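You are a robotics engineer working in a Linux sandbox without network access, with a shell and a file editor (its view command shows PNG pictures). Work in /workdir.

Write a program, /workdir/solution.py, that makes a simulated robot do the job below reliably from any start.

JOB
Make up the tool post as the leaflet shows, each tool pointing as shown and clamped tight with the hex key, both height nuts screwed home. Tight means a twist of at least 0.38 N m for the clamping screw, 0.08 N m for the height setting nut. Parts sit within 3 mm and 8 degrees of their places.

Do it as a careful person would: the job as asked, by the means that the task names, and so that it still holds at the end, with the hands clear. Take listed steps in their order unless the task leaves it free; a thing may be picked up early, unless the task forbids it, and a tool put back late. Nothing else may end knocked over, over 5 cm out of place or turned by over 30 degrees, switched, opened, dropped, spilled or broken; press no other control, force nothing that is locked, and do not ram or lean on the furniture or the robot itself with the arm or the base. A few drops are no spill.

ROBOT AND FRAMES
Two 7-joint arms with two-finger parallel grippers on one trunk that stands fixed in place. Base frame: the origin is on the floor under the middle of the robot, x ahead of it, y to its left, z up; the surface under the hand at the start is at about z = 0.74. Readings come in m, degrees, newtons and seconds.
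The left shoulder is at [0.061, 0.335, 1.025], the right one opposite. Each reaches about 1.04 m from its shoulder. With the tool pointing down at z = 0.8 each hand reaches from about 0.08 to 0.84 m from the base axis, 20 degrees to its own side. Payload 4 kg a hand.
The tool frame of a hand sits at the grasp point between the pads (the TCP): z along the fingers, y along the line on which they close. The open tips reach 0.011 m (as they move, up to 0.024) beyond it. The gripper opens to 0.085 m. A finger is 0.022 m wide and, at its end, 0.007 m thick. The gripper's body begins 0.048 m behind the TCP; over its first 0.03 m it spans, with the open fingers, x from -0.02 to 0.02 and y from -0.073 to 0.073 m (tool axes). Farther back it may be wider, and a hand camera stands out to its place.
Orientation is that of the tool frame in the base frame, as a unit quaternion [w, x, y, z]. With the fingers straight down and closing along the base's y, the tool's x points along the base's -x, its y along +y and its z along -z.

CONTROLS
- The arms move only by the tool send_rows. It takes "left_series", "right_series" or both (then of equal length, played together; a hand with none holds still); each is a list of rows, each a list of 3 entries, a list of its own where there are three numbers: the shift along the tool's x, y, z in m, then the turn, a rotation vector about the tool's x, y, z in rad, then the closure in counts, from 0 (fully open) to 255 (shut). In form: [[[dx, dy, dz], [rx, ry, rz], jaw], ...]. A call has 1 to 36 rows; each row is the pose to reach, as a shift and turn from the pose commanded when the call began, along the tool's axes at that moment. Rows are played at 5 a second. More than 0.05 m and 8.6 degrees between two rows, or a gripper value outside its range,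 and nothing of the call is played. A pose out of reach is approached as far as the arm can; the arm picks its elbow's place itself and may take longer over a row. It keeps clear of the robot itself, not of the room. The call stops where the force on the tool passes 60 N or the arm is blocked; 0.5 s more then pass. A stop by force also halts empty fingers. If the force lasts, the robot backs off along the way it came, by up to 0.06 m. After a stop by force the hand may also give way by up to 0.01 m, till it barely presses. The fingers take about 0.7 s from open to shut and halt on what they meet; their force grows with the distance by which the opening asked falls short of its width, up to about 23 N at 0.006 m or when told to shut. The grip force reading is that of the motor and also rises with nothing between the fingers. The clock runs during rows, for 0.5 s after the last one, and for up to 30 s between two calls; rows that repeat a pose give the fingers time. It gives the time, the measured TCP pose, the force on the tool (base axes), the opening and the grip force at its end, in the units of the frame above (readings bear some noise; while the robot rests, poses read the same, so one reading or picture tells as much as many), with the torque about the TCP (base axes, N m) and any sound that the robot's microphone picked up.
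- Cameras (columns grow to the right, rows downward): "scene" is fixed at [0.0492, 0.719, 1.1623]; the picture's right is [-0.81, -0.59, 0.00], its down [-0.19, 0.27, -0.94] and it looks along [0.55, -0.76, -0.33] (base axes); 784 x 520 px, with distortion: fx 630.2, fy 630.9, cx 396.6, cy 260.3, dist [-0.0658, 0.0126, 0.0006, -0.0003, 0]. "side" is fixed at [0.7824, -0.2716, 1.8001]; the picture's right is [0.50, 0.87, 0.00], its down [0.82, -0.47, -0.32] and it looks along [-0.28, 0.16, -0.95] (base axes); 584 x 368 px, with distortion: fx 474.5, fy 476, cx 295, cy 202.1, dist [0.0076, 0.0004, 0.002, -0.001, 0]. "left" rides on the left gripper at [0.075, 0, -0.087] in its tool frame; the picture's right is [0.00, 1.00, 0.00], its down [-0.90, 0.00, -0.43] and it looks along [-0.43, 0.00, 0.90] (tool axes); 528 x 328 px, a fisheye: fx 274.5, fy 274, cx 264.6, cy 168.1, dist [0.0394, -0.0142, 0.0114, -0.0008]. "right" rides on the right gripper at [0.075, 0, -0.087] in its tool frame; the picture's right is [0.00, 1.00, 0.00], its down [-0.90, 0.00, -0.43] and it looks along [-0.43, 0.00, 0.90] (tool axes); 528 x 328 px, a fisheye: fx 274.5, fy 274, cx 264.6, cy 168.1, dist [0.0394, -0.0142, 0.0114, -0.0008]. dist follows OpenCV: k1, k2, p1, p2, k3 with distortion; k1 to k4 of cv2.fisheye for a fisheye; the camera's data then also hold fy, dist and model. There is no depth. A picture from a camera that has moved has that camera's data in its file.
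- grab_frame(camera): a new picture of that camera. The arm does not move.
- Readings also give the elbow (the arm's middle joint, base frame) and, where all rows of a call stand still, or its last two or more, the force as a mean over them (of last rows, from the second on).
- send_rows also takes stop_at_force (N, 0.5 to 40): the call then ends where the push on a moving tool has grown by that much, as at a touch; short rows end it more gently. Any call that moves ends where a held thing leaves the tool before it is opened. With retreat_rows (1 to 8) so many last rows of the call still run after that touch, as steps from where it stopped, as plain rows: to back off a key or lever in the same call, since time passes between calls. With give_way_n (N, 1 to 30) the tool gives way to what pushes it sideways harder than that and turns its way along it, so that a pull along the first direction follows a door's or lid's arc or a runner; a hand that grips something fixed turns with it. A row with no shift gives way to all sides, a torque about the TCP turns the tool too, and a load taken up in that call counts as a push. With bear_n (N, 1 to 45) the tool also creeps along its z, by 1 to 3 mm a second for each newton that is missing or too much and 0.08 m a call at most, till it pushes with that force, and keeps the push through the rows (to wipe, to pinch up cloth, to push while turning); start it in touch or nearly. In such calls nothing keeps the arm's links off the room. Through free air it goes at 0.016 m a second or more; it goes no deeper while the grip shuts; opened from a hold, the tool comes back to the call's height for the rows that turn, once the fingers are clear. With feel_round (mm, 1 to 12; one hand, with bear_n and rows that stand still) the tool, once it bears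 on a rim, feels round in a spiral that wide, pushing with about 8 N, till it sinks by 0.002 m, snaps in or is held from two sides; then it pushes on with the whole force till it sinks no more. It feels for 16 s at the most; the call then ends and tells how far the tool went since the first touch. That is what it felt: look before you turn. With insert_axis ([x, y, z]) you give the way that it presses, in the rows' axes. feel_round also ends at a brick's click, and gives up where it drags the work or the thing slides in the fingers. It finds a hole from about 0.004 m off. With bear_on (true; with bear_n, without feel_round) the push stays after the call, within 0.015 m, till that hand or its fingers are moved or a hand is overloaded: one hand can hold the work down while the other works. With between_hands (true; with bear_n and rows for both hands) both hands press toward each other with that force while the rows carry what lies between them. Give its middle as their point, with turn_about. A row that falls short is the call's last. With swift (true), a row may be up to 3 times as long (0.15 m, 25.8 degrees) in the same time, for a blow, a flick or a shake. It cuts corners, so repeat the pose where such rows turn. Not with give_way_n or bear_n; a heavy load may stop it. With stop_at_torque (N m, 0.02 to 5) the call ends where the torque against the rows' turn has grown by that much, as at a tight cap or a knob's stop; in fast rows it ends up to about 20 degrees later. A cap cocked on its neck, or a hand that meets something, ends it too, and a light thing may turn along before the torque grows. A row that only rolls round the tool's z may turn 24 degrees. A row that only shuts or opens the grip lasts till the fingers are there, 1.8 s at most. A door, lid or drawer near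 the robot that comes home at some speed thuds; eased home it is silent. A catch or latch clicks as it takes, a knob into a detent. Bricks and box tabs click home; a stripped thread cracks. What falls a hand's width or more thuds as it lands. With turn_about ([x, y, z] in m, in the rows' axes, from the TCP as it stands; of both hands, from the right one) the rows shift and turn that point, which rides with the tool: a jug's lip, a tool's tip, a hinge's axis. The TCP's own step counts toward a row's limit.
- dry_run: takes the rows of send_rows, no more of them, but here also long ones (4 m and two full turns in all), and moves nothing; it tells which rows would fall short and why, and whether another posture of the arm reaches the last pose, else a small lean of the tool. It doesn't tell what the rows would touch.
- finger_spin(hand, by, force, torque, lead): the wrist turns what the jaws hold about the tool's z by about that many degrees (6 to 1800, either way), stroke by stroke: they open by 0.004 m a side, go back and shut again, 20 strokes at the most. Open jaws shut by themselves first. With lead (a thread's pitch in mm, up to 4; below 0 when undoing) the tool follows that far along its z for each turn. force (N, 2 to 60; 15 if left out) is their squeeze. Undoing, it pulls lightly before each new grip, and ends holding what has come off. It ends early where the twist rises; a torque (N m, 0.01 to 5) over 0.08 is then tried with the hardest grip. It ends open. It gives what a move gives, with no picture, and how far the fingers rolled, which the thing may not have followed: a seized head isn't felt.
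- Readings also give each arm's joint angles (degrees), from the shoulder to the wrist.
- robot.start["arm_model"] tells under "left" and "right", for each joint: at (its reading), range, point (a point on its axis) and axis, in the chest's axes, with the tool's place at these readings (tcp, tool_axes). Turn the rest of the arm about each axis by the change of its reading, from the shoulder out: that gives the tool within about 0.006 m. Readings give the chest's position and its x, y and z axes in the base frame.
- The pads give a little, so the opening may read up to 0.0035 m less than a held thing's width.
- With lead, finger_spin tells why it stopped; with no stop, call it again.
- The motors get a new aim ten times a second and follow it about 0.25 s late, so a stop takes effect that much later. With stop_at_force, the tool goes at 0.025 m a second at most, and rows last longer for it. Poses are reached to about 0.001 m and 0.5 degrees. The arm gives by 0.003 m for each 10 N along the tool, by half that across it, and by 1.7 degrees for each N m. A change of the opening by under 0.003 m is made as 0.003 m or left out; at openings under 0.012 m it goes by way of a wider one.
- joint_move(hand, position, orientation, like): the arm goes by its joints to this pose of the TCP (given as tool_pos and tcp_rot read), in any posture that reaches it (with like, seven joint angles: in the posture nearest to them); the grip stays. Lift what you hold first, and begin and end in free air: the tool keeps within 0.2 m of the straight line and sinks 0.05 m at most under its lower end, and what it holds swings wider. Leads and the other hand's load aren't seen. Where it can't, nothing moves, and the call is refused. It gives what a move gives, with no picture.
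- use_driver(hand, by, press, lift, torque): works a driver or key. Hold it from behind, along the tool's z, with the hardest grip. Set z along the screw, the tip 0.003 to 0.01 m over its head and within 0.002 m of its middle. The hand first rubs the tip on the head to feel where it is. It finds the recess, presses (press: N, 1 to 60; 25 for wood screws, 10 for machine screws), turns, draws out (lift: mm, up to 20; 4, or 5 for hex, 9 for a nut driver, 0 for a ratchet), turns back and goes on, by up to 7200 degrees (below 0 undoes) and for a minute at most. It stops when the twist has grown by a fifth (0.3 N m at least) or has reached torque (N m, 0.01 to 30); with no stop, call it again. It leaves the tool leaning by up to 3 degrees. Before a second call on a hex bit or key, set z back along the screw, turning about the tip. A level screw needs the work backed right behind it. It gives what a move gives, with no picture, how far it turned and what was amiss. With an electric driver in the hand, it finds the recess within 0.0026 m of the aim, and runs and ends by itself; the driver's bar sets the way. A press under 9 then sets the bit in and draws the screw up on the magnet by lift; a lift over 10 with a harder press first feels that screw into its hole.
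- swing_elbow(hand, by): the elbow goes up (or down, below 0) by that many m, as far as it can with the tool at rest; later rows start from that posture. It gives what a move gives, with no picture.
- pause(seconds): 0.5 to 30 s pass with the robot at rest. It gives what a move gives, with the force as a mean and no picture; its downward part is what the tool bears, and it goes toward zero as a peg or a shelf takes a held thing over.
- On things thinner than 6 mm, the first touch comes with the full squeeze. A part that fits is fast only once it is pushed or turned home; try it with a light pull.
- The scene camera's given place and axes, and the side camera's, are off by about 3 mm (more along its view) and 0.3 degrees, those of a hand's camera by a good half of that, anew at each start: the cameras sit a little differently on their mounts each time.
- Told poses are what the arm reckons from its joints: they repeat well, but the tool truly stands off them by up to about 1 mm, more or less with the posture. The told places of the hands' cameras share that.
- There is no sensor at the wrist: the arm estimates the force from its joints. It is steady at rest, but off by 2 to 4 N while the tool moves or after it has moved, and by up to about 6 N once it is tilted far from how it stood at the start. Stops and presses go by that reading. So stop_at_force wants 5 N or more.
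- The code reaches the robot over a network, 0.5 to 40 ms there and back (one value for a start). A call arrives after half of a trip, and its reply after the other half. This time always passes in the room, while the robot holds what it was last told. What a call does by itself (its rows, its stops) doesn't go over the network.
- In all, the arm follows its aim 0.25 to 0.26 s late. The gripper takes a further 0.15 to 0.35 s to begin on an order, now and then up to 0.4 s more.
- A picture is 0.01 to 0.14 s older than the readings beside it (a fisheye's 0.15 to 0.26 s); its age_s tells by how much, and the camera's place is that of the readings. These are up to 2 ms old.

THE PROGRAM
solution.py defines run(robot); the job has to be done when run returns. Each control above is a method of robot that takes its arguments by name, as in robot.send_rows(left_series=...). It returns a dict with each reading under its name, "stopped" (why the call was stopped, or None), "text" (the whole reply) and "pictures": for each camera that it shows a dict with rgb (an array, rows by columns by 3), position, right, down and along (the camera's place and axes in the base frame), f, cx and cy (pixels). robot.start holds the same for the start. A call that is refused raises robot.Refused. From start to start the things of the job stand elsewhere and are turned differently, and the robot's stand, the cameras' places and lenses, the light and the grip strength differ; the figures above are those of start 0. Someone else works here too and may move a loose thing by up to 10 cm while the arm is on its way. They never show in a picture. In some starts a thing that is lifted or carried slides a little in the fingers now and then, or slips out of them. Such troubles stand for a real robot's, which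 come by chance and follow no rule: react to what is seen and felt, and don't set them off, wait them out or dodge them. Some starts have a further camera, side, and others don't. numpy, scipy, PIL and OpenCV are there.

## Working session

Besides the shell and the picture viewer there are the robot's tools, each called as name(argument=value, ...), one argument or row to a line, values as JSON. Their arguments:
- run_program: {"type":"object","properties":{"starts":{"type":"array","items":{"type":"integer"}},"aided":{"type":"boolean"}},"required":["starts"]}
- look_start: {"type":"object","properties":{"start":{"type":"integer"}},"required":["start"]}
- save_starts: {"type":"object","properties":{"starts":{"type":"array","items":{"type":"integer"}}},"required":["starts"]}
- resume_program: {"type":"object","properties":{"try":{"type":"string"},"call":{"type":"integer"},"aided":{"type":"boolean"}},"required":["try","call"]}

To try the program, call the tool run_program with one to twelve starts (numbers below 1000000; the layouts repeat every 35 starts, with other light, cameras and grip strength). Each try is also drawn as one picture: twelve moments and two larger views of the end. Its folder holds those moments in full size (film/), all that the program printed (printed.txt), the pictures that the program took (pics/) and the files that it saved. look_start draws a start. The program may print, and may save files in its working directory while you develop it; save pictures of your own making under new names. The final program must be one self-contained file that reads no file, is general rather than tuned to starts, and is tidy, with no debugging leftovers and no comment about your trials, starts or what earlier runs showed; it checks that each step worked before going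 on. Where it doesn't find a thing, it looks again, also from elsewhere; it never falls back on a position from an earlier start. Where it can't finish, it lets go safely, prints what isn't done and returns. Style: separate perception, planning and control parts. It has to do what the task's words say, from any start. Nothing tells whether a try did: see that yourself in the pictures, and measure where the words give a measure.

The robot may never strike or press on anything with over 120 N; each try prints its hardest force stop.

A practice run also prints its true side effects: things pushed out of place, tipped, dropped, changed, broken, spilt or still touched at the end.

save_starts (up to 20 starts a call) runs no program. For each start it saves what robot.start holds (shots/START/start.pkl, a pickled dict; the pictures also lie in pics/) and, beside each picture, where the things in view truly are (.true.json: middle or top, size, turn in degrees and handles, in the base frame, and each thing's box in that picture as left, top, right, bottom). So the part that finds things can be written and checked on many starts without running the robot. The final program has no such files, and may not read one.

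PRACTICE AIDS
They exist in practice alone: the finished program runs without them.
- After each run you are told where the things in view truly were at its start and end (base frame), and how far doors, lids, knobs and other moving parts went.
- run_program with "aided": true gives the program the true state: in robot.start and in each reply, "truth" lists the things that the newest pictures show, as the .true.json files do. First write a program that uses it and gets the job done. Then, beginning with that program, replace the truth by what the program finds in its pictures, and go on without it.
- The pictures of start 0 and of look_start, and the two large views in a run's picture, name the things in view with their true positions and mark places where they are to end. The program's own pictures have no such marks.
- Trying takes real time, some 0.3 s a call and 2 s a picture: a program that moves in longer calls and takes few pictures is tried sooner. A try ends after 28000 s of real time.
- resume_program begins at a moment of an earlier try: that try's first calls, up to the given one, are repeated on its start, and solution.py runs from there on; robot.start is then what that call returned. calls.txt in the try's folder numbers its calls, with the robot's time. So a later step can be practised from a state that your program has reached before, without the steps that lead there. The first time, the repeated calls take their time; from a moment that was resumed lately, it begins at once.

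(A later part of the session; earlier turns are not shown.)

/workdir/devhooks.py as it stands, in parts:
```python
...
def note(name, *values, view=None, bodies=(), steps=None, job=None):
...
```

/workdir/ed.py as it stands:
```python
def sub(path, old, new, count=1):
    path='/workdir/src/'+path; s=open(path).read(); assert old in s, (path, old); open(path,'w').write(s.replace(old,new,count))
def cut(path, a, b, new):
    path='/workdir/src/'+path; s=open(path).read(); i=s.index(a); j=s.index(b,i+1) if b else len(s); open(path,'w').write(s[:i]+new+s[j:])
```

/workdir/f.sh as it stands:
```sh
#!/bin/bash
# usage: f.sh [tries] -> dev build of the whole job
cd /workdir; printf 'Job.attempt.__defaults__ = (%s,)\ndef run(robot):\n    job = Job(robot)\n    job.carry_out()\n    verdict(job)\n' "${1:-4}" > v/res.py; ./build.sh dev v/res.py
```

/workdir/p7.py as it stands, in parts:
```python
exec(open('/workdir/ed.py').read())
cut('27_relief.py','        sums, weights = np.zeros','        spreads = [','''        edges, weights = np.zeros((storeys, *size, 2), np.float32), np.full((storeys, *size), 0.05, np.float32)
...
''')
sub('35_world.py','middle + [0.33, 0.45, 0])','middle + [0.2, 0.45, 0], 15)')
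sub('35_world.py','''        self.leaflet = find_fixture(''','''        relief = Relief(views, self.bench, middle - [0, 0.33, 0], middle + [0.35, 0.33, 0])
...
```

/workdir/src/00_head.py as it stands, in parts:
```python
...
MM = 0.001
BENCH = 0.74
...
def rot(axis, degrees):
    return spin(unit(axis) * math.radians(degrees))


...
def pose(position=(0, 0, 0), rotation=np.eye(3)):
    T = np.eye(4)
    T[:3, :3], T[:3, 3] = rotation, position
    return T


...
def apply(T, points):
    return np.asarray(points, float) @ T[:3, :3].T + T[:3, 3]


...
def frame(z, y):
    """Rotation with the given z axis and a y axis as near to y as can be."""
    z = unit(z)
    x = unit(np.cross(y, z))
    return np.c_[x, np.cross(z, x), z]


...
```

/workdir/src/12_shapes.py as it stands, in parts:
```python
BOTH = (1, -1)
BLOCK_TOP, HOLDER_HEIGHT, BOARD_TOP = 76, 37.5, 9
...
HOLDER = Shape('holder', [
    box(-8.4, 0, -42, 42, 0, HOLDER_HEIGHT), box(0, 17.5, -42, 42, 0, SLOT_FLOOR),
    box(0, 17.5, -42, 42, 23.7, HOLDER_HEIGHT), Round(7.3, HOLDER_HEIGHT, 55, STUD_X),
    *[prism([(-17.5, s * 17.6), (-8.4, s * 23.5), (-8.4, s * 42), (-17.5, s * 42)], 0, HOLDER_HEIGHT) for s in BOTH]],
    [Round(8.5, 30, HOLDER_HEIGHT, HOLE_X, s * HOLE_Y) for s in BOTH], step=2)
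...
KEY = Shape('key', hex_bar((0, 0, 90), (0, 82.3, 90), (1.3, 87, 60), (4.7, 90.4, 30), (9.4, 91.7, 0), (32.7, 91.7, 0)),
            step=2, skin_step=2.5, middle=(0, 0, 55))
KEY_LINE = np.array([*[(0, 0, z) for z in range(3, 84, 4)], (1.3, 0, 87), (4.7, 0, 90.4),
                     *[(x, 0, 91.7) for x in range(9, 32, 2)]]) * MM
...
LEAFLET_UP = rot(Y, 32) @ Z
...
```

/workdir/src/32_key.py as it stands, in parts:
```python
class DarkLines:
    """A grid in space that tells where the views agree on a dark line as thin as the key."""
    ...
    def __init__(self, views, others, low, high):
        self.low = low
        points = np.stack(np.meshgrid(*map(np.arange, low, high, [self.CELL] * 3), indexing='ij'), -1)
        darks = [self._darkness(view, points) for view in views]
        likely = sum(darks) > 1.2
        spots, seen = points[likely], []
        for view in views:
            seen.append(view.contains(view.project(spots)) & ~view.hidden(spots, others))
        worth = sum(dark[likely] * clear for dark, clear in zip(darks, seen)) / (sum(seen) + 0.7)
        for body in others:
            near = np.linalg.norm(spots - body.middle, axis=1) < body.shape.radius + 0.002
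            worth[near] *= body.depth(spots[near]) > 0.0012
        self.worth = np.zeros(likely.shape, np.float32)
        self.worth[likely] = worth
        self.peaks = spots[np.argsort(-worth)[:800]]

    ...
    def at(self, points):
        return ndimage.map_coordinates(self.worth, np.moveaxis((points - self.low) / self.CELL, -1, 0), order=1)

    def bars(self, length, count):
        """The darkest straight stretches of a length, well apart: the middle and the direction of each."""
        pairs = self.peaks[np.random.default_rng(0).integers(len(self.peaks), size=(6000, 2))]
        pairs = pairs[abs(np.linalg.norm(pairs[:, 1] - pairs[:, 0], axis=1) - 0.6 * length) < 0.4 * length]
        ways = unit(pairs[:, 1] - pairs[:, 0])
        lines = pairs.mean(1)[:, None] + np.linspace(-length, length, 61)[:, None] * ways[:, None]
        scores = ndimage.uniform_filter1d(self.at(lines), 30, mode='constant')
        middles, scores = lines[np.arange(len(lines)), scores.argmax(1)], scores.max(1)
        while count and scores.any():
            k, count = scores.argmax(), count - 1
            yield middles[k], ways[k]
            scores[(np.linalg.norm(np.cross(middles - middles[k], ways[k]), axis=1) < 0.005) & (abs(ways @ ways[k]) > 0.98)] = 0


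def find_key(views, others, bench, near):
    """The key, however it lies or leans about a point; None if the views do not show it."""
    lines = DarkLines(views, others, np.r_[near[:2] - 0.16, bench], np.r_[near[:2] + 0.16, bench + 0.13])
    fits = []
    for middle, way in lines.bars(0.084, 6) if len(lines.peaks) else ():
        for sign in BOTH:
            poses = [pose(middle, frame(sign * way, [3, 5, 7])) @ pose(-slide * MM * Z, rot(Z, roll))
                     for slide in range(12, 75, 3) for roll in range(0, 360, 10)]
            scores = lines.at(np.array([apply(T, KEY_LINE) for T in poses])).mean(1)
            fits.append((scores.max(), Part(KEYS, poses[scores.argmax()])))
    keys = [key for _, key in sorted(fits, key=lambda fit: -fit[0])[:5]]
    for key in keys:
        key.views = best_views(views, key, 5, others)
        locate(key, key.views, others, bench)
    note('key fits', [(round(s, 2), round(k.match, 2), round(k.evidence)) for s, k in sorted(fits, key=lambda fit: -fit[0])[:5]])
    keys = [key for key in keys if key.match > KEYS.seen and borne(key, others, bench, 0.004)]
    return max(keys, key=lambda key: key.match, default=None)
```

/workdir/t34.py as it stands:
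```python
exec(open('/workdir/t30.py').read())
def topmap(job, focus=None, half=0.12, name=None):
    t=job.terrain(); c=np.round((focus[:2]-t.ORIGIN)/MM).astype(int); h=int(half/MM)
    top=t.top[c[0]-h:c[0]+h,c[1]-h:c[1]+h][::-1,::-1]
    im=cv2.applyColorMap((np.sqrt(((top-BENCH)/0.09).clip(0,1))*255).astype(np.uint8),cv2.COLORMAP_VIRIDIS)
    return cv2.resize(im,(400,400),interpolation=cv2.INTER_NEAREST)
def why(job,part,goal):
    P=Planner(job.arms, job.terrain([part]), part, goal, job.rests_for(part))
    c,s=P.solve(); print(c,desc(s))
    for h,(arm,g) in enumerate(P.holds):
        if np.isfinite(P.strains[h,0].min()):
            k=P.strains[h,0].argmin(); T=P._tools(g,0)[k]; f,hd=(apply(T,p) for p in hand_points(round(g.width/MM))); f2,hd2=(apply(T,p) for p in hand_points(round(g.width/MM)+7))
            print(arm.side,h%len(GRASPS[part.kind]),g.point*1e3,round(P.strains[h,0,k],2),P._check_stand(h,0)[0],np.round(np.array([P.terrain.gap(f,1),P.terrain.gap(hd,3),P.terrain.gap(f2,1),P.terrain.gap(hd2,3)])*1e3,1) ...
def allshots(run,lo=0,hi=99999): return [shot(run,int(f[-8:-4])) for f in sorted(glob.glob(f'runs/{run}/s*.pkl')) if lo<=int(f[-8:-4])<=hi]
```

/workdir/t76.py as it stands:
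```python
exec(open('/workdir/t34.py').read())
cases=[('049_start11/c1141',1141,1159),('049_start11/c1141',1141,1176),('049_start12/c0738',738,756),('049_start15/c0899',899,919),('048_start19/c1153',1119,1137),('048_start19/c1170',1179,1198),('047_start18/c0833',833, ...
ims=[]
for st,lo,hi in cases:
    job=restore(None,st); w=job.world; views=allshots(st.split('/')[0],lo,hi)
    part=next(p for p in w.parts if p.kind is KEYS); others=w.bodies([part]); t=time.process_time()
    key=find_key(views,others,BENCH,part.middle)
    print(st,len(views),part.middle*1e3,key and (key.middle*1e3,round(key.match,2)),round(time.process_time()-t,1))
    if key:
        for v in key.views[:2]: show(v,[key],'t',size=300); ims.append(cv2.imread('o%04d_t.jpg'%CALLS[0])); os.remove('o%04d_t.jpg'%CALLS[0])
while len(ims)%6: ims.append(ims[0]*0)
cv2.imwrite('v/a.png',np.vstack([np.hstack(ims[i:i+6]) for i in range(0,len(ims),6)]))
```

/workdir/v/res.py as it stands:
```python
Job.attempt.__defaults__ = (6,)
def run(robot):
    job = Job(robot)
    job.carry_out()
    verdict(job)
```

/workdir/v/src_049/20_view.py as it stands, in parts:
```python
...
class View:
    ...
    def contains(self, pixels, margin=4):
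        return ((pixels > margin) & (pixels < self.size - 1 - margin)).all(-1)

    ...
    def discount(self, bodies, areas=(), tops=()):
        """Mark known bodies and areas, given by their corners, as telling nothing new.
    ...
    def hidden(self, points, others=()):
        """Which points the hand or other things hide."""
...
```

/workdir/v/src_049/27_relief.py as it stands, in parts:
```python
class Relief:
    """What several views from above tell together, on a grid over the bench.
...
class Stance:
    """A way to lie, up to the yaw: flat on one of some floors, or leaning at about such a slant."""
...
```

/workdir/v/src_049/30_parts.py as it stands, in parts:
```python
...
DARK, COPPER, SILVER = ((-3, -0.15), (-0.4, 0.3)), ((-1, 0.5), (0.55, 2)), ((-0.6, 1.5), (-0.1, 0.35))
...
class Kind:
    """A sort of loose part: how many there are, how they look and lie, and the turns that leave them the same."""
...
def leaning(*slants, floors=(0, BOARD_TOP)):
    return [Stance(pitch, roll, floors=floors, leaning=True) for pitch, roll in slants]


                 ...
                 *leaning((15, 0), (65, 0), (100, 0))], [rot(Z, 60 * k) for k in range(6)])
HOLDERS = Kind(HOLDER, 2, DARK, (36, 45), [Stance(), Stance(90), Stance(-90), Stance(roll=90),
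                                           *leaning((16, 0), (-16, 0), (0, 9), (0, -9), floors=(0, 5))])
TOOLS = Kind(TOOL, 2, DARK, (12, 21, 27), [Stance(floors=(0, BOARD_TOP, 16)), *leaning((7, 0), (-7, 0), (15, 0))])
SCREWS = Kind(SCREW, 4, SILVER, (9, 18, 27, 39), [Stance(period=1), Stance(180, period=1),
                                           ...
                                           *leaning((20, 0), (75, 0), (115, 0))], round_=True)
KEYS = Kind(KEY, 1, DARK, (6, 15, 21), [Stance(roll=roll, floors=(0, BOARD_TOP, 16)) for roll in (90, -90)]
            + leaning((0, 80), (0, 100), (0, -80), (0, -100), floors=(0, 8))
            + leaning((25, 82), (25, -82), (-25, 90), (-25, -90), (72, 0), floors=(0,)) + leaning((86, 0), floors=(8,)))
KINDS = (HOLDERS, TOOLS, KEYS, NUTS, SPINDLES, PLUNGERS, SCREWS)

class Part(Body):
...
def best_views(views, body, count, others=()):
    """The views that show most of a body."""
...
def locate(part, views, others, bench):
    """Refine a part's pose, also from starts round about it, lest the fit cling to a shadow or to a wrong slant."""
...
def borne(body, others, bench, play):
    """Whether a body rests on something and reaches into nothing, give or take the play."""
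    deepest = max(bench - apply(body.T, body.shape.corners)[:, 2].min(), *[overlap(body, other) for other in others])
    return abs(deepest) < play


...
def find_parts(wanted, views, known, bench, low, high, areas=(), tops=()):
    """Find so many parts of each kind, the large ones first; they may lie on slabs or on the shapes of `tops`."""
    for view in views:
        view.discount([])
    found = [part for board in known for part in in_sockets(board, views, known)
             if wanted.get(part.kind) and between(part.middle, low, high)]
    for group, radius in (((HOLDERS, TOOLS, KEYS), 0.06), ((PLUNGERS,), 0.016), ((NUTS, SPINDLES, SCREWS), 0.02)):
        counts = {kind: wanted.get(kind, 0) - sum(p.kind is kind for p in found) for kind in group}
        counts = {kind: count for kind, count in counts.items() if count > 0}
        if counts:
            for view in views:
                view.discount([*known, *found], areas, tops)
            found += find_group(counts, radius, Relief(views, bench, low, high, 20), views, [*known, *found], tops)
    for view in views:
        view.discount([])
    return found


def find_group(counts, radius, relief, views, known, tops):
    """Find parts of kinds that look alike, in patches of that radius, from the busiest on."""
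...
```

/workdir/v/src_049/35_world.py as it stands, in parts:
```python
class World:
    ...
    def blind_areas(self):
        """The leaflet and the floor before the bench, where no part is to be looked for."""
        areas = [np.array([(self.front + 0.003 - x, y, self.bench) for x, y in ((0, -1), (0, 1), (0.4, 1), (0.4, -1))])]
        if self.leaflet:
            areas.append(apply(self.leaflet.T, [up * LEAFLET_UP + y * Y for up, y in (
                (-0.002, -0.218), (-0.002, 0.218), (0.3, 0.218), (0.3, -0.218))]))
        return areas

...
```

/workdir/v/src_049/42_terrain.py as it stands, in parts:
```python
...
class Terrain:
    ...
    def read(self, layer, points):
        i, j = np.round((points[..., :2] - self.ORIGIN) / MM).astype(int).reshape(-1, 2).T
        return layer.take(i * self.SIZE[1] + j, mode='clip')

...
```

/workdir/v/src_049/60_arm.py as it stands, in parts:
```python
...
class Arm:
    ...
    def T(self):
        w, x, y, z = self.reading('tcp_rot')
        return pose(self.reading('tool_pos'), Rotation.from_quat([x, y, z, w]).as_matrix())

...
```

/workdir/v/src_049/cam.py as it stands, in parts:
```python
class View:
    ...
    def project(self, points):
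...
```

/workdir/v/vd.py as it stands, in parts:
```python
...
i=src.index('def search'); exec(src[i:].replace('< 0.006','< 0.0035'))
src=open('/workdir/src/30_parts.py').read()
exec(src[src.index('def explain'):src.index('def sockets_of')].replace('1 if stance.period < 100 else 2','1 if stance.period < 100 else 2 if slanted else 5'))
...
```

```bash
cd /workdir && cat ed.py t30.py && nproc && free -g && cat src/60_arm.py src/84_key.py
```

```text
def sub(path, old, new, count=1):
    path='/workdir/src/'+path; s=open(path).read(); assert old in s, (path, old); open(path,'w').write(s.replace(old,new,count))
def cut(path, a, b, new):
    path='/workdir/src/'+path; s=open(path).read(); i=s.index(a); j=s.index(b,i+1) if b else len(s); open(path,'w').write(s[:i]+new+s[j:])
exec(open('/workdir/dev.py').read())
true_things=truth
exec(open('/workdir/devhooks.py').read())
def shot(run,n):
    d=pickle.load(open(f'/workdir/runs/{run}/s%04d.pkl'%n,'rb')); v=View(d['pic'],d['mount'],[Body(finger_screen(round(d['width']/MM)),d['T'])]); v.tool=d['T']; v.side=d['side']; return v
2
               total        used        free      shared  buff/cache   available
Mem:               3           0           3           0           0           3
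Swap:              0           0           0
# ======================================================================================================
# Control
# ======================================================================================================

SHUT = 255


class Trouble(Exception):
    """A step did not go as planned; it may be tried again after a new look."""


class Missing(Trouble):
    """A part is not where it was last seen, or has left the fingers."""

    def __init__(self, part):
        super().__init__(f'a {part.kind.name} is not where it should be')
        self.part = part


def jaw_for(width):
    return int(np.clip(round((0.0853 - width) / 0.000335), 0, SHUT))


class Arm:
    """One arm with its gripper and camera. Every move starts from the measured pose."""

    def __init__(self, robot, side, readings):
        self.robot, self.side, self.readings = robot, side, readings
        self.sign = 1 if side == 'left' else -1
        self.reach = Reach(robot.start['arm_model'][side], np.array(robot.start['chest position']))
        self.stand = pose([0.42, self.sign * 0.52, 1.05], rot(Z, self.sign * 130) @ DOWN)    # out of the other's way
        self.mount = np.eye(4)
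        self.jaw = jaw_for(self.width)
        self.held = None          # the part in the fingers
        self.grasp = None         # the way it is held
        self.grip = None          # its pose in the tool frame
        self.first_grip = None    # that pose as the fingers shut, or after the last slide

    def reading(self, name):
        return self.readings[f'{self.side}_{name}']

    @property
    def T(self):
        w, x, y, z = self.reading('tcp_rot')
        return pose(self.reading('tool_pos'), Rotation.from_quat([x, y, z, w]).as_matrix())

    @property
    def width(self):
        return self.reading('width')

    @property
    def force(self):
        return np.array(self.reading('force'))

    @property
    def roll(self):
        return self.reach.roll_sign * self.reading('joint angles')[6]

    def distance(self, T):
        return np.linalg.norm((self.T - T)[:3, 3])

    def carrying(self, T):
        """The pose of the tool that puts the held part at T."""
        return T @ inverse(self.grip)

    def call(self, control, **arguments):
        try:
            reply = getattr(self.robot, control)(**arguments)
        except self.robot.Refused as refusal:
            raise Trouble(f'{control} was refused: {refusal}') from None
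        self.readings.update(reply)
        if self.held:
            self.held.T = self.T @ self.grip
            if self.width < 0.4 * self.grasp.width or 'left the tool' in (reply['stopped'] or ''):
                part, self.held = self.held, None
                raise Missing(part)
        return reply

    def rows(self, poses):
        back = inverse(self.T)
        return [[(back @ T)[:3, 3].tolist(), rotvec((back @ T)[:3, :3]).tolist(), self.jaw] for T in poses]

    def play(self, poses, **options):
        """Run through the poses; tells why the arm was stopped, if it was."""
        for first in range(0, len(poses), 36):
            if first and self.distance(poses[first - 1]) > 0.004:
                return 'the arm fell short'
            stopped = self.call('send_rows', **{f'{self.side}_series': self.rows(poses[first:first + 36])}, **options)['stopped']
            if stopped:
                return stopped
        return None

    def glide(self, goal, step=0.045, turn=7.5, rest=0, **options):
        return self.play(self.reach.line(self.T, goal, self.roll, step, turn)[0] + [goal] * rest, **options)

    def move(self, shift, step=0.01, **options):
        return self.glide(shifted(self.T, shift), step, **options)

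    def push(self, goal, force, step=0.004):
        """Move on to a pose until something firm resists; gives the distance that is left."""
        left = np.inf
        for _ in range(4):
            stopped = self.glide(goal, step, 2, stop_at_force=force)
            before, left = left, self.distance(goal)
            if not stopped and left < 0.0015 or left > before - MM:
                break
        return left

    def travel(self, goal, terrain, width=None):
        """Go to a pose by a free way and come to rest there; once up, the fingers take the given opening."""
        if self.reading('joint angles')[5] < 0:
            self.untangle()
        route = plan_route(self, goal, terrain, width)
        if route is None:
            raise Trouble('there is no free way for the hand')
        for stop in route:
            if (np.abs(stop - self.T).max() > 0.002 or stop is goal) and self.glide(stop, rest=2 * (stop is goal)):
                raise Trouble('the hand met something on its way')
            if width is not None:
                self.jaw = jaw_for(width)
        if width is not None and abs(self.width - width) > 0.002:
            self.set_jaw(self.jaw)
        if self.distance(goal) > 0.004 or np.abs(self.T - goal)[:3, :3].max() > 0.04:
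            self.untangle()
            raise Trouble('the hand did not get to its place')

    def untangle(self):
        """Raise the hand while the wrist rolls back from its end; then go aside by the joints, in the usual posture."""
        for _ in range(5):
            if self.T[2, 3] < BENCH + 0.24:
                self.play([shifted(self.T, k * np.array([-0.004, 0, 0.015])) @ pose(rotation=rot(Z, -7 * k * np.sign(self.roll)))
                           for k in range(1, 5)])
        x, y, z, w = Rotation.from_matrix(self.stand[:3, :3]).as_quat().tolist()
        self.call('joint_move', hand=self.side, position=self.stand[:3, 3].tolist(), orientation=[w, x, y, z],
                  like=[-20, 20, 0, 90, 0, 70, 0])

    def set_jaw(self, jaw):
        self.jaw = jaw
        self.call('send_rows', **{f'{self.side}_series': [[[0, 0, 0], [0, 0, 0], jaw]]})

    def take(self, part, grasp):
        """Shut the fingers on a part; tells whether they have met something of its width."""
        self.set_jaw(SHUT)
        if -0.0035 < self.width - grasp.width < 0.0028:
            self.held, self.grasp = part, grasp
            self.grip = self.first_grip = inverse(self.T) @ part.T
        return self.held is part

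    def release(self, slack=SLACK):
        self.held = None
        self.set_jaw(jaw_for(self.width + slack))

    def twirl(self, degrees, **options):
        """Turn what is between the fingers, stroke by stroke; tells why that stopped, if it did."""
        self.held = None
        stopped = self.call('finger_spin', hand=self.side, by=degrees, **options)['stopped']
        self.jaw = jaw_for(self.width)
        return stopped

    def view(self, picture):
        view = View(picture, self.mount, [Body(finger_screen(round(self.width / MM)), self.T)])
        view.arm, view.tool = self, self.T
        return view

    def look(self):
        return self.view(self.robot.grab_frame(camera=self.side)['pictures'][self.side])


KEY_DOWN = pose(rotation=rot(Y, 90)) @ pose([-0.0327, 0, -0.0917])    # the key, standing on its short end
SOCKET_DEPTH, LEVER = 0.0047, 0.055
TIGHT = 0.7    # N m on the key; well over what is asked for, as the arm feels it only roughly


class Tightener(Fitter):
    """Work with the hex key."""

    key_used = False

    def head(self, seat):
        return apply(self.place(seat), 0.028 * Z)

    def key_poses(self, seat, height):
        return [pose(self.head(seat) + height * Z, rot(Z, yaw)) @ KEY_DOWN for yaw in range(0, 360, 15)]

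    def can_drive(self, arm, seat, shift=0.0):
        return arm.reach.slack(pose(self.head(seat) + 0.065 * Z + shift, DOWN)) > 0.011

    def take_key(self, arm, seat):
        key = self.spare(KEYS, self.head(seat))
        if self.other(arm).held is key and self.other(arm).grasp is GRASPS[KEYS][0]:
            self.return_key()
        if not self.key_used:
            self.inspect(self.arm_near(key.middle), key)
            self.world.note_key_home(key)
            self.key_used = True
        self.bring(key, Goal(self.key_poses(seat, 0.005), fitting_leads(KEYS), 0.015 * Z, arm))

    def return_key(self):
        key, home = self.spare(KEYS, self.world.block.middle), self.world.key_home

        def at_home():
            return np.linalg.norm(apply(key.T - home, KEY.corners), axis=1).max() < 0.025

        if key not in self.loose() or not at_home():
            step = self.bring(key, Goal([home], resting_leads(KEYS)))
            self.put_down(step.arm, step.T)
        self.inspect(self.arm_near(key.middle), key)
        if not at_home():
            raise Trouble('the key does not lie in its place')

    def tighten(self, seat):
        """Each screw falls to the arm that is nearer to the block if that one reaches it, so the key seldom changes hands."""
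        arm = self.arm_near(self.world.home[:3, 3])
        if not all(self.can_drive(arm, s) for s in SCREW_SEATS if s.side == seat.side):
            arm = self.arm_near(self.head(seat))
        self.take_key(arm, seat)
        key, axis = arm.held, self.engage(arm, seat)
        arm.glide(turned(arm.T, rot(Z, 4), axis), turn=2, rest=2)
        self.stand_key(arm, axis)
        tool = key.T @ arm.grasp.T
        self.grip_key(arm, key, turned(tool, rot(tool[:3, 1], -math.degrees(LEVER / 0.27)), axis + 0.3 * Z))
        twist = self.wrench(arm, axis)
        self.stand_key(arm, axis)
        self.withdraw_key(arm, key, axis)
        if twist < TIGHT:
            raise Trouble('the key did not get the screw tight')

    def aim_key(self, arm, seat):
        """Find a screw's head and the key's tip by sight, and their heights by a touch on the head's rim.

        Gives the head, and the tip in the tool frame. Two pictures a quarter turn apart show how far the camera is off.
        """
        tools = [T @ arm.grasp.T for T in self.key_poses(seat, 0.02)]
        tool, views = tools[np.argmin(abs(arm.reach.posture(tools)[2] + 20))], []
        for turn in (0, 90):
            self.go(arm, turned(tool, rot(Z, turn), tool[:3, 3]))
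            views.append(arm.look())
        self.sight(views[1])
        heads = [find_head(view, self.place(seat)) for view in views]
        if heads[0] is None or heads[1] is None:
            raise Trouble('the screw is not to be seen')
        tip = find_key_tip(views, apply(inverse(arm.grasp.T) @ inverse(KEY_DOWN), np.zeros(3)))
        if tip is not None and arm.width < arm.grasp.width + 0.0008:
            error = np.r_[np.linalg.solve((views[1].tool - views[0].tool)[:2, :2], (heads[1] - heads[0])[:2]), 0]
            head, tip = heads[1] - arm.T[:3, :3] @ error, tip - error
            rim = shifted(arm.T, head + 0.004 * arm.T[:3, 1] - apply(arm.T, tip))
            arm.glide(shifted(rim, 0.008 * Z), step=0.006)
            arm.push(shifted(rim, -0.007 * Z), 5, step=0.002)
            longer, ray = (arm.T - rim)[2, 3], tip - CAMERA[:3, 3]
            note('rim', longer / MM, 'error', error / MM, (head - self.head(seat)) / MM, (tip + longer * ray / ray[2]) / MM)
            arm.move(0.002 * Z)
            if abs(longer) < 0.005:
                return head, tip + longer * ray / ray[2]
        arm.move(0.02 * Z)
        self.set_down(arm)

    def engage(self, arm, seat):
        """Press the key's short end on a screw and roll it, in widening circles, until it sinks in; gives the head.

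        Each lap ends with a little way back, which frees a key that has caught in the mouth of the socket.
        """
        head, tip = self.aim_key(arm, seat)
        start = shifted(arm.T, head - apply(arm.T, tip))
        for height in (0.002, 0.0003):
            arm.glide(shifted(start, height * Z), step=0.002, rest=1)
        width = arm.width
        for lap in range(23):
            aim = shifted(start, (arm.T - start)[2, 3] * Z)
            radius = (0.6 + 0.4 * (lap // 8)) * MM
            arm.play([shifted(turned(aim, rot(Z, -8 * lap - turn), head), radius * level(60 * k + 25 * lap) * (k < 12))
                      for k, turn in enumerate([*range(1, 13), 10, 8])], bear_n=5)
            sunk = head - apply(arm.T, tip)
            note('lap', lap, sunk / MM, arm.force, arm.width / MM, arm.reading('moment')[2])
            if arm.width > width + 0.0005:
                arm.glide(turned(arm.T, rot(Z, 12), head), turn=2)
                break
            if sunk[2] > 0.002:
                return head
        arm.move(0.02 * Z, step=0.004)
        raise Trouble('the key did not get into the screw')

    def stand_key(self, arm, axis):
        """Let go of the key, which stays standing in its screw."""
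        key = arm.held
        key.T = pose(axis - SOCKET_DEPTH * Z, rot(Z, heading(np.cross(arm.T[:3, 1], -Z)))) @ KEY_DOWN
        arm.release()

    def grip_key(self, arm, key, tool):
        arm.glide(tool, step=0.01, rest=2)
        taken = arm.take(key, GRASPS[KEYS][0])
        note('key grip', arm.width / MM, arm.force)
        if not taken:
            arm.release()
            arm.move(0.03 * Z)
            raise Missing(key)

    def withdraw_key(self, arm, key, axis):
        """See how the key leans in its screw, take it squarely by the bend again, and draw it out."""
        arm.move(0.025 * Z)
        tip, across = axis - SOCKET_DEPTH * Z, key.T[:3, 1]
        views = [view for sign in BOTH for view in self.close_views(arm, key.middle, 1, 0.16, unit(sign * across + 0.3 * Z))]
        fits = [Part(KEYS, turned(key.T, rot(Z, yaw) @ rot(across, lean), tip)) for yaw in (-6, 0, 6) for lean in (0, -4)]
        for fit in fits:
            refit(fit, views, 1.5, 2, self.world.bodies([key]), (6, 4, 2.5, 1.5))
        best = max(fits, key=lambda fit: fit.match)
        note('standing', (apply(best.T @ inverse(KEY_DOWN), np.zeros(3)) - tip) / MM, np.degrees(rotvec((inverse(key.T) @ best.T)[:3, :3])), best.match, view=views[0], bodies=[best])
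        key.T, tip = best.T, apply(best.T @ inverse(KEY_DOWN), np.zeros(3))
        if best.match < KEYS.seen:
            raise Missing(key)
        tool = key.T @ GRASPS[KEYS][0].T
        tool = turned(tool, spin(swing(tool[:3, 1], tool[:3, 1] * [1, 1, 0])), tool[:3, 3])
        self.go(arm, shifted(tool, 0.03 * Z), 0.018)
        self.grip_key(arm, key, tool)
        arm.grip = arm.first_grip = inverse(arm.grasp.T)
        arm.glide(turned(arm.T, spin(swing(arm.T[:3, 2], -Z)), tip), turn=1.5)
        for turn in (0, 3, -6, 3):
            arm.glide(turned(arm.T, rot(Z, turn), tip), turn=2)
            if not arm.move(0.012 * Z, step=0.002, stop_at_force=9):
                break
        arm.move(0.012 * Z)

    def wrench(self, arm, axis):
        """Turn the key by its long arm until the screw holds against it; gives the twist that was felt."""
        start, width, idle = arm.T, arm.width, arm.force
        for turn in range(2, 76, 2):
            arm.glide(turned(start, rot(Z, -turn), axis), turn=1.5, rest=2)
            pried = np.clip((arm.width - width) / 0.0015, 0, 1)
            twist = np.cross(arm.T[:3, 3] - axis, arm.force - idle)[2] + pried * 0.018 * arm.reading('grasp_force')
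            note('wrench', turn, twist, arm.force - idle, arm.width / MM, arm.reading('moment')[2])
            if twist > TIGHT or arm.roll > 172 or np.linalg.norm((arm.force - idle)[:2]) > 18:
                break
        for _ in range(8):
            arm.glide(turned(arm.T, rot(Z, 3), axis), turn=2, rest=2)
            note('ease', np.cross(arm.T[:3, 3] - axis, arm.force - idle)[2], arm.force - idle, arm.width / MM)
            if np.cross(arm.T[:3, 3] - axis, arm.force - idle)[2] < 0.12:
                break
        return twist
```

```bash
cd /workdir && cat > v/e.py <<'EOF'
exec(open('/workdir/ed.py').read())
sub('32_key.py', """        spots, seen = points[likely], []
        for view in views:
            seen.append(view.contains(view.project(spots)) & ~view.hidden(spots, others))
""", """        spots, seen = points[likely], []
        for view in views:
            pixels = view.project(spots)
            fresh = ndimage.map_coordinates(view.fresh, pixels.T[::-1], order=0)
            seen.append(fresh * view.contains(pixels) * ~view.hidden(spots, others))
""")
sub('32_key.py', """def find_key(views, others, bench, near):
    \"\"\"The key, however it lies or leans about a point; None if the views do not show it.\"\"\"
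""", """def find_key(views, others, bench, near, areas=()):
    \"\"\"The key, however it lies or leans about a point; None if the views do not show it.\"\"\"
    for view in views:
        view.discount(others, areas, [body.shape for body in others])
""")
sub('32_key.py', """    keys = [key for key in keys if key.match > KEYS.seen and borne(key, others, bench, 0.004)]
    return max(keys, key=lambda key: key.match, default=None)""", """    for key in keys:
        key.worth = lines.at(apply(key.T, KEY_LINE)).mean() * key.match
    note('key worth', [(round(k.worth, 2), round(lines.at(apply(k.T, KEY_LINE)).mean(), 2), borne(k, others, bench, 0.004), np.round(k.middle / MM).tolist()) for k in keys])
    for view in views:
        view.discount([])
    keys = [key for key in keys if key.match > KEYS.seen and borne(key, others, bench, 0.004)]
    return max(keys, key=lambda key: key.worth, default=None)""")
EOF
python3 v/e.py && ./f.sh && time python3 t76.py 2>&1 | cut -c1-330
```

```text
3191 solution.py
   1141 key fits [(np.float32(0.61), np.float64(0.77), 0), (np.float32(0.59), np.float64(0.56), 0), (np.float32(0.59), np.float64(0.6), 0), (np.float32(0.57), np.float64(0.6), 0), (np.float32(0.56), np.float64(0.53), 0)] 
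   1141 key worth [(np.float64(0.45), np.float32(0.58), np.True_, [602.0, -27.0, 792.0]), (np.float64(0.05), np.float32(0.08), np.True_, [612.0, 8.0, 782.0]), (np.float64(0.08), np.float32(0.14), np.True_, [611.0, 42.0, 783.0]), (np.float64(0.11), np.float32(0.19), np.True_, [611.0, 21.0, 783.0]), (np.float64(0.07), np.float32(0
049_start11/c1141 6 [592.14 -34.98 872.7 ] (array([602.13, -27.04, 791.87]), np.float64(0.77)) 15.1
   1141 key fits [(np.float32(0.69), np.float64(0.55), 0), (np.float32(0.67), np.float64(0.77), 0), (np.float32(0.66), np.float64(0.54), 0), (np.float32(0.61), np.float64(0.59), 0), (np.float32(0.61), np.float64(0.47), 0)] 
   1141 key worth [(np.float64(0.17), np.float32(0.32), np.False_, [612.0, 5.0, 761.0]), (np.float64(0.52), np.float32(0.67), np.True_, [602.0, -27.0, 792.0]), (np.float64(0.18), np.float32(0.33), np.False_, [612.0, 5.0, 761.0]), (np.float64(0.23), np.float32(0.39), np.True_, [611.0, 42.0, 762.0]), (np.float64(0.1), np.float32(0
049_start11/c1141 11 [592.14 -34.98 872.7 ] (array([602.16, -27.03, 791.87]), np.float64(0.77)) 28.3
   738 key fits [(np.float32(0.73), np.float64(0.82), 0), (np.float32(0.72), np.float64(0.82), 0), (np.float32(0.72), np.float64(0.82), 0), (np.float32(0.7), np.float64(0.55), 0), (np.float32(0.62), np.float64(0.65), 0)] 
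   738 key worth [(np.float64(0.62), np.float32(0.75), np.True_, [563.0, 105.0, 743.0]), (np.float64(0.62), np.float32(0.75), np.True_, [563.0, 105.0, 743.0]), (np.float64(0.62), np.float32(0.75), np.True_, [563.0, 105.0, 743.0]), (np.float64(0.38), np.float32(0.68), np.True_, [560.0, 117.0, 770.0]), (np.float64(0.31), np.float3
049_start12/c0738 6 [478.57  -7.64 881.96] (array([562.57, 105.17, 743.05]), np.float64(0.82)) 10.0
   899 key fits [(np.float32(0.71), np.float64(0.91), 0), (np.float32(0.71), np.float64(0.86), 0), (np.float32(0.69), np.float64(0.83), 0), (np.float32(0.68), np.float64(0.86), 0), (np.float32(0.68), np.float64(0.83), 0)] 
   899 key worth [(np.float64(0.51), np.float32(0.56), np.True_, [464.0, -42.0, 743.0]), (np.float64(0.42), np.float32(0.49), np.True_, [464.0, -41.0, 745.0]), (np.float64(0.5), np.float32(0.6), np.True_, [472.0, -42.0, 756.0]), (np.float64(0.45), np.float32(0.52), np.True_, [465.0, -42.0, 745.0]), (np.float64(0.45), np.float32(
049_start15/c0899 6 [594.98 -30.13 871.3 ] (array([464.49, -41.86, 743.  ]), np.float64(0.91)) 8.1
   1153 key fits [(np.float32(0.63), np.float64(0.45), 0), (np.float32(0.63), np.float64(0.44), 0), (np.float32(0.61), np.float64(0.45), 0), (np.float32(0.55), np.float64(0.43), 0), (np.float32(0.52), np.float64(0.76), 0)] 
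   1153 key worth [(np.float64(0.28), np.float32(0.62), np.True_, [616.0, -14.0, 778.0]), (np.float64(0.27), np.float32(0.61), np.True_, [615.0, -12.0, 776.0]), (np.float64(0.28), np.float32(0.61), np.True_, [617.0, -14.0, 781.0]), (np.float64(0.26), np.float32(0.61), np.True_, [616.0, -14.0, 778.0]), (np.float64(0.27), np.float
048_start19/c1153 6 [611.29  -6.74 757.83] (array([616.43, -14.27, 778.08]), np.float64(0.45)) 15.8
   1170 key fits [(np.float32(0.54), np.float64(0.58), 0), (np.float32(0.45), np.float64(0.39), 0), (np.float32(0.42), np.float64(0.07), 0), (np.float32(0.41), np.float64(0.08), 0), (np.float32(0.39), np.float64(0.06), 0)] 
   1170 key worth [(np.float64(0.15), np.float32(0.26), False, [495.0, 125.0, 828.0]), (np.float64(0.14), np.float32(0.36), False, [499.0, 121.0, 834.0]), (np.float64(0.03), np.float32(0.38), np.True_, [677.0, -94.0, 819.0]), (np.float64(0.02), np.float32(0.31), np.True_, [682.0, -131.0, 787.0]), (np.float64(0.02), np.float32(0.
048_start19/c1170 5 [609.62  -1.1  758.64] None 8.0
   833 key fits [(np.float32(0.82), np.float64(0.79), 0), (np.float32(0.81), np.float64(0.78), 0), (np.float32(0.79), np.float64(0.78), 0), (np.float32(0.74), np.float64(0.78), 0), (np.float32(0.74), np.float64(0.79), 0)] 
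   833 key worth [(np.float64(0.65), np.float32(0.82), np.True_, [507.0, 136.0, 752.0]), (np.float64(0.64), np.float32(0.82), np.True_, [507.0, 136.0, 752.0]), (np.float64(0.64), np.float32(0.82), np.True_, [507.0, 136.0, 752.0]), (np.float64(0.64), np.float32(0.82), np.True_, [507.0, 136.0, 752.0]), (np.float64(0.65), np.float3
047_start18/c0833 6 [507.54 136.06 751.67] (array([507.45, 136.09, 751.95]), np.float64(0.79)) 7.6
   744 key fits [(np.float32(0.66), np.float64(0.42), 0), (np.float32(0.65), np.float64(0.37), 0), (np.float32(0.65), np.float64(0.37), 0), (np.float32(0.64), np.float64(0.42), 0), (np.float32(0.63), np.float64(0.38), 0)] 
   744 key worth [(np.float64(0.15), np.float32(0.34), np.True_, [619.0, -19.0, 760.0]), (np.float64(0.07), np.float32(0.18), np.False_, [622.0, -18.0, 786.0]), (np.float64(0.1), np.float32(0.26), np.False_, [621.0, -2.0, 784.0]), (np.float64(0.09), np.float32(0.22), np.False_, [615.0, -4.0, 776.0]), (np.float64(0.13), np.float3
049_start22/c0744 11 [549.98 -16.42 847.38] (array([619.05, -18.85, 760.39]), np.float64(0.42)) 29.4
   1285 key fits [(np.float32(0.76), np.float64(0.79), 0), (np.float32(0.75), np.float64(0.79), 0), (np.float32(0.7), np.float64(0.79), 0), (np.float32(0.65), np.float64(0.71), 0), (np.float32(0.64), np.float64(0.72), 0)] 
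   1285 key worth [(np.float64(0.6), np.float32(0.76), np.True_, [593.0, -45.0, 743.0]), (np.float64(0.6), np.float32(0.76), np.True_, [593.0, -45.0, 743.0]), (np.float64(0.6), np.float32(0.76), np.True_, [593.0, -45.0, 743.0]), (np.float64(0.38), np.float32(0.54), np.True_, [609.0, 72.0, 789.0]), (np.float64(0.37), np.float32(0
049_start21/c1285 6 [600.82 -26.51 914.44] (array([593.25, -45.32, 743.03]), np.float64(0.79)) 9.5
real	1m45.270s
user	2m7.095s
sys	0m6.489s
```

View /workdir/v/a.png

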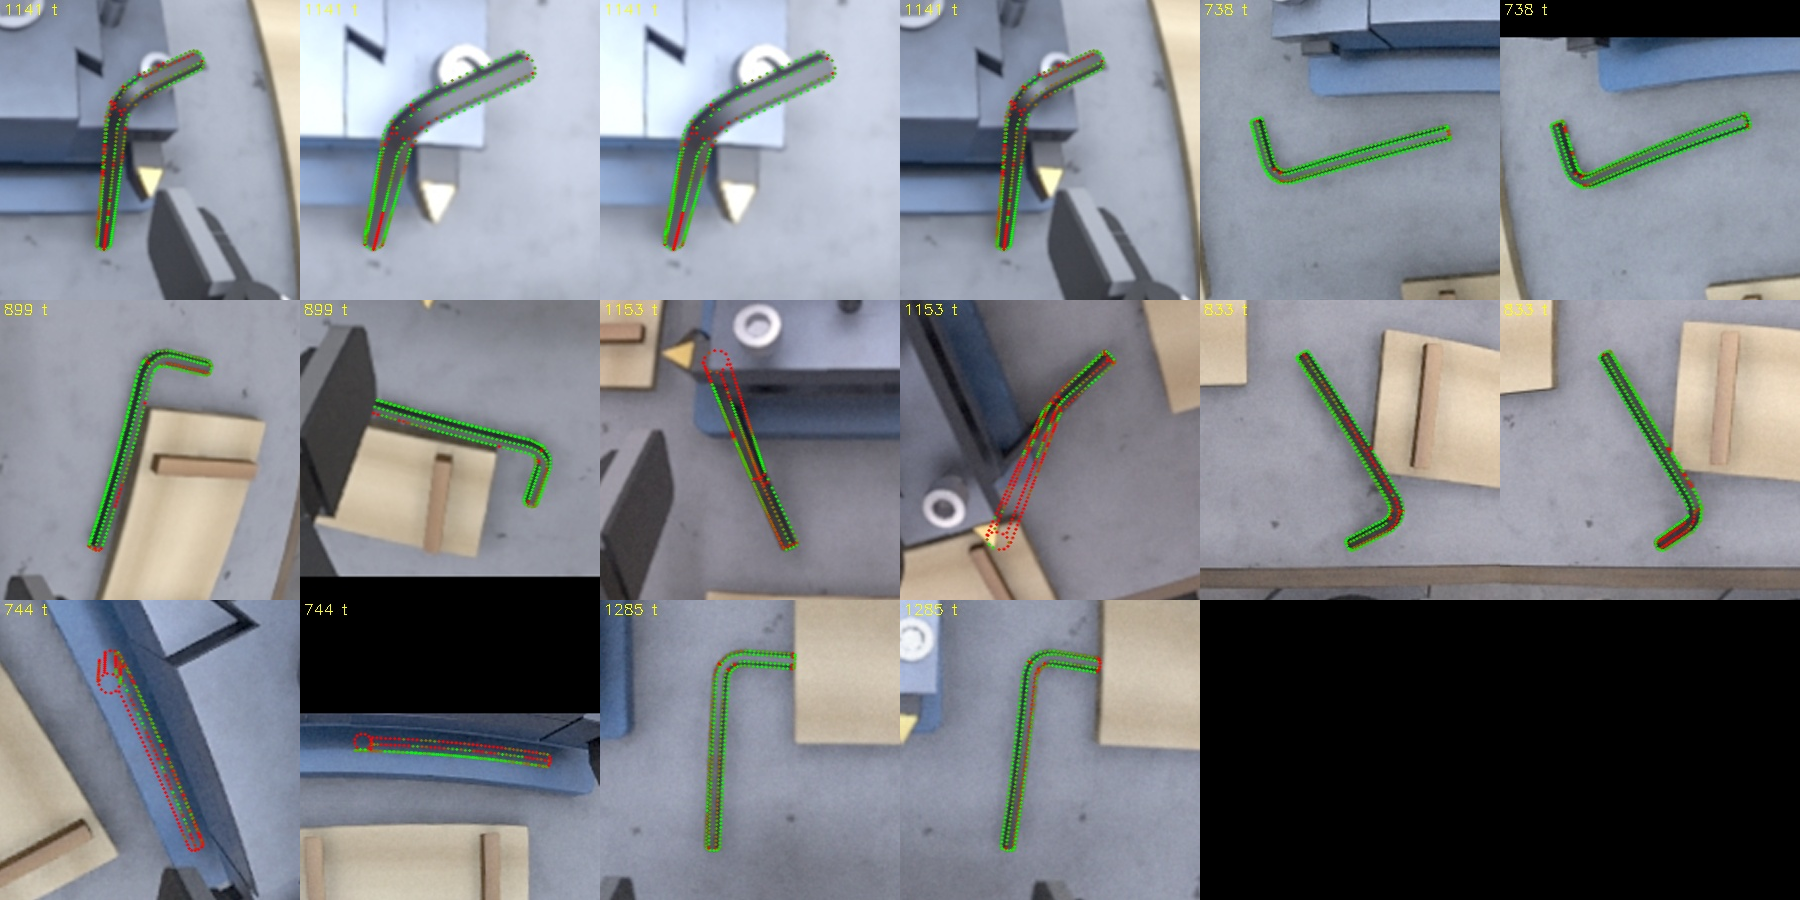

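```bash
cd /workdir && cat > v/e.py <<'EOF'
exec(open('/workdir/ed.py').read())
cut('32_key.py', "    note('key fits'", None, """        key.worth = key.match + 0.5 * lines.at(apply(key.T, KEY_LINE)).mean()
    note('key fits', [(float(round(k.worth, 2)), float(round(k.match, 2)), bool(borne(k, others, bench, 0.004)), np.round(k.middle / MM).tolist()) for k in keys])
    for view in views:
        view.discount([])
    keys = [key for key in keys if key.match > 0.55 and key.worth > 0.8 and borne(key, others, bench, 0.004)]
    return max(keys, key=lambda key: key.worth, default=None)
""")
EOF
python3 v/e.py && ./f.sh && sed -i 's/^ims=\[\]/ims=[]; cases=[cases[int(a)] for a in sys.argv[1:]] or cases/' t76.py && time python3 t76.py 4 5 7 2>&1 | cut -c1-330
```

```text
3189 solution.py
   1153 key fits [(0.76, 0.45, True, [616.0, -14.0, 778.0]), (0.74, 0.44, True, [615.0, -12.0, 776.0]), (0.76, 0.45, True, [617.0, -14.0, 781.0]), (0.73, 0.43, True, [616.0, -14.0, 778.0]), (0.94, 0.76, False, [609.0, -1.0, 761.0])] 
048_start19/c1153 6 [611.29  -6.74 757.83] None 15.8
   1170 key fits [(0.71, 0.58, False, [495.0, 125.0, 828.0]), (0.57, 0.39, False, [499.0, 121.0, 834.0]), (0.26, 0.07, True, [677.0, -94.0, 819.0]), (0.23, 0.08, True, [682.0, -131.0, 787.0]), (0.24, 0.06, True, [685.0, -93.0, 814.0])] 
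048_start19/c1170 5 [609.62  -1.1  758.64] None 7.8
   744 key fits [(0.59, 0.42, True, [619.0, -19.0, 760.0]), (0.46, 0.37, False, [622.0, -18.0, 786.0]), (0.5, 0.37, False, [621.0, -2.0, 784.0]), (0.53, 0.42, False, [615.0, -4.0, 776.0]), (0.56, 0.38, False, [617.0, -11.0, 773.0])] 
049_start22/c0744 11 [549.98 -16.42 847.38] None 27.3
Traceback (most recent call last):
  File "/workdir/t76.py", line 12, in <module>
    cv2.imwrite('v/a.png',np.vstack([np.hstack(ims[i:i+6]) for i in range(0,len(ims),6)]))
                          ~~~~~~~~~^^^^^^^^^^^^^^^^^^^^^^^^^^^^^^^^^^^^^^^^^^^^^^^^^^^^^^
ValueError: need at least one array to concatenate
real	0m41.535s
user	0m49.809s
sys	0m2.373s
```

```bash
cd /workdir && cat > v/e.py <<'EOF'
exec(open('/workdir/ed.py').read())
cut('32_key.py', "def find_key(", None, '''def key_guesses(lines):
    """Poses of the key whose long arm lies along a dark line, the darkest first, and no two alike."""
    guesses, taken = [], []
    for (middle, way), sign in itertools.product(lines.bars(0.084, 6), BOTH):
        poses = [pose(middle, frame(sign * way, [3, 5, 7])) @ pose(-slide * MM * Z, rot(Z, roll))
                 for slide in range(12, 75, 3) for roll in range(0, 360, 10)]
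        scores = lines.at(np.array([apply(T, KEY_LINE) for T in poses])).mean(1)
        guesses.append((scores.max(), poses[scores.argmax()]))
    for score, T in sorted(guesses, key=lambda guess: -guess[0]):
        if score > 0.35 and all(np.linalg.norm(apply(T - other, KEY_LINE), axis=1).max() > 0.01 for other in taken):
            taken.append(T)
    return taken


def find_key(views, others, bench, low, high, areas):
    """The key, however it lies or leans between two corners; None if the views do not show it."""
    for view in views:
        view.discount(others, areas, [body.shape for body in others])
    keys, size = [], high[:2] - low[:2]
    tiles = np.ceil(size / 0.27)
    for tile in np.ndindex(*tiles.astype(int)):
        middle = np.r_[low[:2] + size * (np.array(tile) + 0.5) / tiles, bench]
        near = [view for view in views if np.linalg.norm((view.eye - middle)[:2]) < 0.33]
        lines = DarkLines(near, others, middle - [0.165, 0.165, 0], middle + [0.165, 0.165, 0.13]) if len(near) > 1 else None
        for T in key_guesses(lines)[:6] if lines else ():
            key = Part(KEYS, T)
            key.views = best_views(views, key, 5, others)
            locate(key, key.views, others, bench)
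            key.worth = key.match + 0.5 * lines.at(apply(key.T, KEY_LINE)).mean() - 0.1 * (not borne(key, others, bench, 0.004))
            keys.append(key)
    note('key fits', [(float(round(k.worth, 2)), float(round(k.match, 2)), np.round(k.middle / MM).tolist()) for k in keys])
    return max((key for key in keys if key.match > 0.55 and key.worth > 0.8), key=lambda key: key.worth, default=None)
''')
sub('32_key.py', """        pairs = self.peaks[np.random.default_rng(0).integers(len(self.peaks), size=(6000, 2))]
""", """        pairs = self.peaks[np.random.default_rng(0).integers(len(self.peaks), size=(6000, 2))]
""")
sub('32_key.py', "        likely = sum(darks) > 1.2\n", "        likely = sum(darks) >= min(1.2, sum(darks).max())\n")
sub('30_parts.py', """            found += find_group(counts, radius, Relief(views, bench, low, high, 20), views, [*known, *found], tops)
""", """            relief = Relief(views, bench, low, high, 30 if HOLDERS in counts else 20)
            found += find_group(counts, radius, relief, views, [*known, *found], tops)
    if wanted.get(KEYS) and not any(part.kind is KEYS and part.match > 0.72 for part in found):
        rest = [part for part in found if part.kind is not KEYS]
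        key = find_key(views, [*known, *rest], bench, low, high, areas)
        found = [*rest, key] if key else [part for part in found if part in rest or part.match > 0.55]
""")
cut('30_parts.py', "HOLDERS = Kind(", "TOOLS = Kind(", """HOLDERS = Kind(HOLDER, 2, DARK, (36, 45, 84), [Stance(), Stance(90), Stance(-90), Stance(roll=90), Stance(roll=-90), *leaning(
    (16, 0), (-16, 0), (0, 9), (0, -9), (75, 0), (-75, 0), (105, 0), (-105, 0), floors=(0, 5))])
""")
cut('30_parts.py', "KEYS = Kind(", "KINDS = (", """KEYS = Kind(KEY, 1, DARK, (6, 15, 21), [Stance(roll=roll, floors=(0, BOARD_TOP, 16)) for roll in (90, -90)]
            + leaning((0, 80), (0, 100), (0, -80), (0, -100), floors=(0, 8)))
""")
cut('35_world.py', "            areas.append(apply(self.leaflet.T", "        return areas", """            edges = (-0.002 * LEAFLET_UP, 0.3 * LEAFLET_UP, 0.2 * X)
            areas += [apply(self.leaflet.T, [a - 0.222 * Y, a + 0.222 * Y, b + 0.222 * Y, b - 0.222 * Y])
                      for a, b in itertools.combinations(edges, 2)]
""")
EOF
python3 v/e.py && ./f.sh && python3 - <<'EOF'
s=open('/workdir/t76.py').read()
s=s.replace("key=find_key(views,others,BENCH,part.middle)","w.parts.remove(part); key=next((p for p in w.find_parts({KEYS:1},views,part.middle-0.13,part.middle+0.13)),None)")
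s=s.replace("for v in key.views[:2]","for v in (key.views or best_views(views,key,2,others))[:2]")
open('/workdir/t76.py','w').write(s)
EOF
(python3 t76.py 0 1 2 3 > v/o1.txt 2>&1 &  python3 t76.py 4 5 6 7 8 > v/o2.txt 2>&1; wait); cut -c1-330 v/o1.txt v/o2.txt
```

```text
3204 solution.py
   1141 key fits [(0.66, 0.49, [612.0, 7.0, 759.0]), (1.06, 0.77, [602.0, -27.0, 792.0]), (0.68, 0.56, [611.0, 49.0, 777.0]), (0.76, 0.55, [612.0, 43.0, 761.0]), (0.46, 0.55, [612.0, 7.0, 781.0]), (0.46, 0.52, [611.0, -0.0, 784.0])] 
049_start11/c1141 6 [592.14 -34.98 872.7 ] (array([602.14, -27.03, 791.87]), np.float64(0.77)) 18.5
   1141 key fits [(1.11, 0.77, [602.0, -27.0, 792.0]), (0.61, 0.55, [612.0, 5.0, 761.0]), (0.61, 0.54, [612.0, 5.0, 761.0]), (0.77, 0.57, [612.0, 50.0, 760.0]), (0.65, 0.51, [601.0, -28.0, 789.0]), (0.61, 0.55, [611.0, 42.0, 761.0])] 
049_start11/c1141 11 [592.14 -34.98 872.7 ] (array([602.15, -27.02, 791.87]), np.float64(0.77)) 38.0
049_start12/c0738 6 [478.57  -7.64 881.96] (array([562.54, 105.27, 742.97]), np.float64(0.83)) 1.6
   899 key fits [(1.1, 0.86, [464.0, -41.0, 745.0]), (1.22, 0.91, [464.0, -42.0, 743.0]), (1.22, 0.91, [464.0, -42.0, 743.0]), (0.72, 0.65, [468.0, -42.0, 755.0]), (0.89, 0.72, [471.0, -41.0, 758.0]), (0.59, 0.46, [472.0, -26.0, 760.0])] 
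049_start15/c0899 6 [594.98 -30.13 871.3 ] (array([464.49, -41.85, 743.  ]), np.float64(0.91)) 16.1
   1153 key fits [(0.76, 0.46, [615.0, -12.0, 776.0]), (0.76, 0.45, [617.0, -16.0, 780.0]), (0.28, 0.26, [610.0, -4.0, 795.0]), (0.3, 0.25, [614.0, -7.0, 786.0]), (0.6, 0.5, [616.0, -12.0, 782.0]), (0.51, 0.34, [611.0, -1.0, 795.0])] 
048_start19/c1153 6 [611.29  -6.74 757.83] None 23.5
   1170 key fits [(0.67, 0.48, [621.0, -8.0, 776.0]), (0.17, 0.22, [618.0, -4.0, 785.0]), (0.17, 0.08, [681.0, -131.0, 782.0]), (0.07, 0.06, [687.0, -90.0, 825.0]), (0.17, 0.06, [678.0, -89.0, 816.0]), (0.7, 0.68, [614.0, -4.0, 768.0])] 
048_start19/c1170 5 [609.62  -1.1  758.64] None 21.5
047_start18/c0833 6 [507.54 136.06 751.67] (array([507.43, 136.09, 751.58]), np.float64(0.79)) 2.7
   744 key fits [(0.57, 0.41, [618.0, -5.0, 767.0]), (0.54, 0.39, [618.0, -7.0, 799.0]), (0.44, 0.42, [615.0, -4.0, 776.0]), (0.61, 0.42, [619.0, -12.0, 760.0]), (0.44, 0.41, [615.0, -27.0, 776.0]), (0.44, 0.42, [615.0, -4.0, 776.0])] 
049_start22/c0744 11 [549.98 -16.42 847.38] None 37.5
049_start21/c1285 6 [600.82 -26.51 914.44] (array([593.28, -45.27, 743.36]), np.float64(0.79)) 1.7
```

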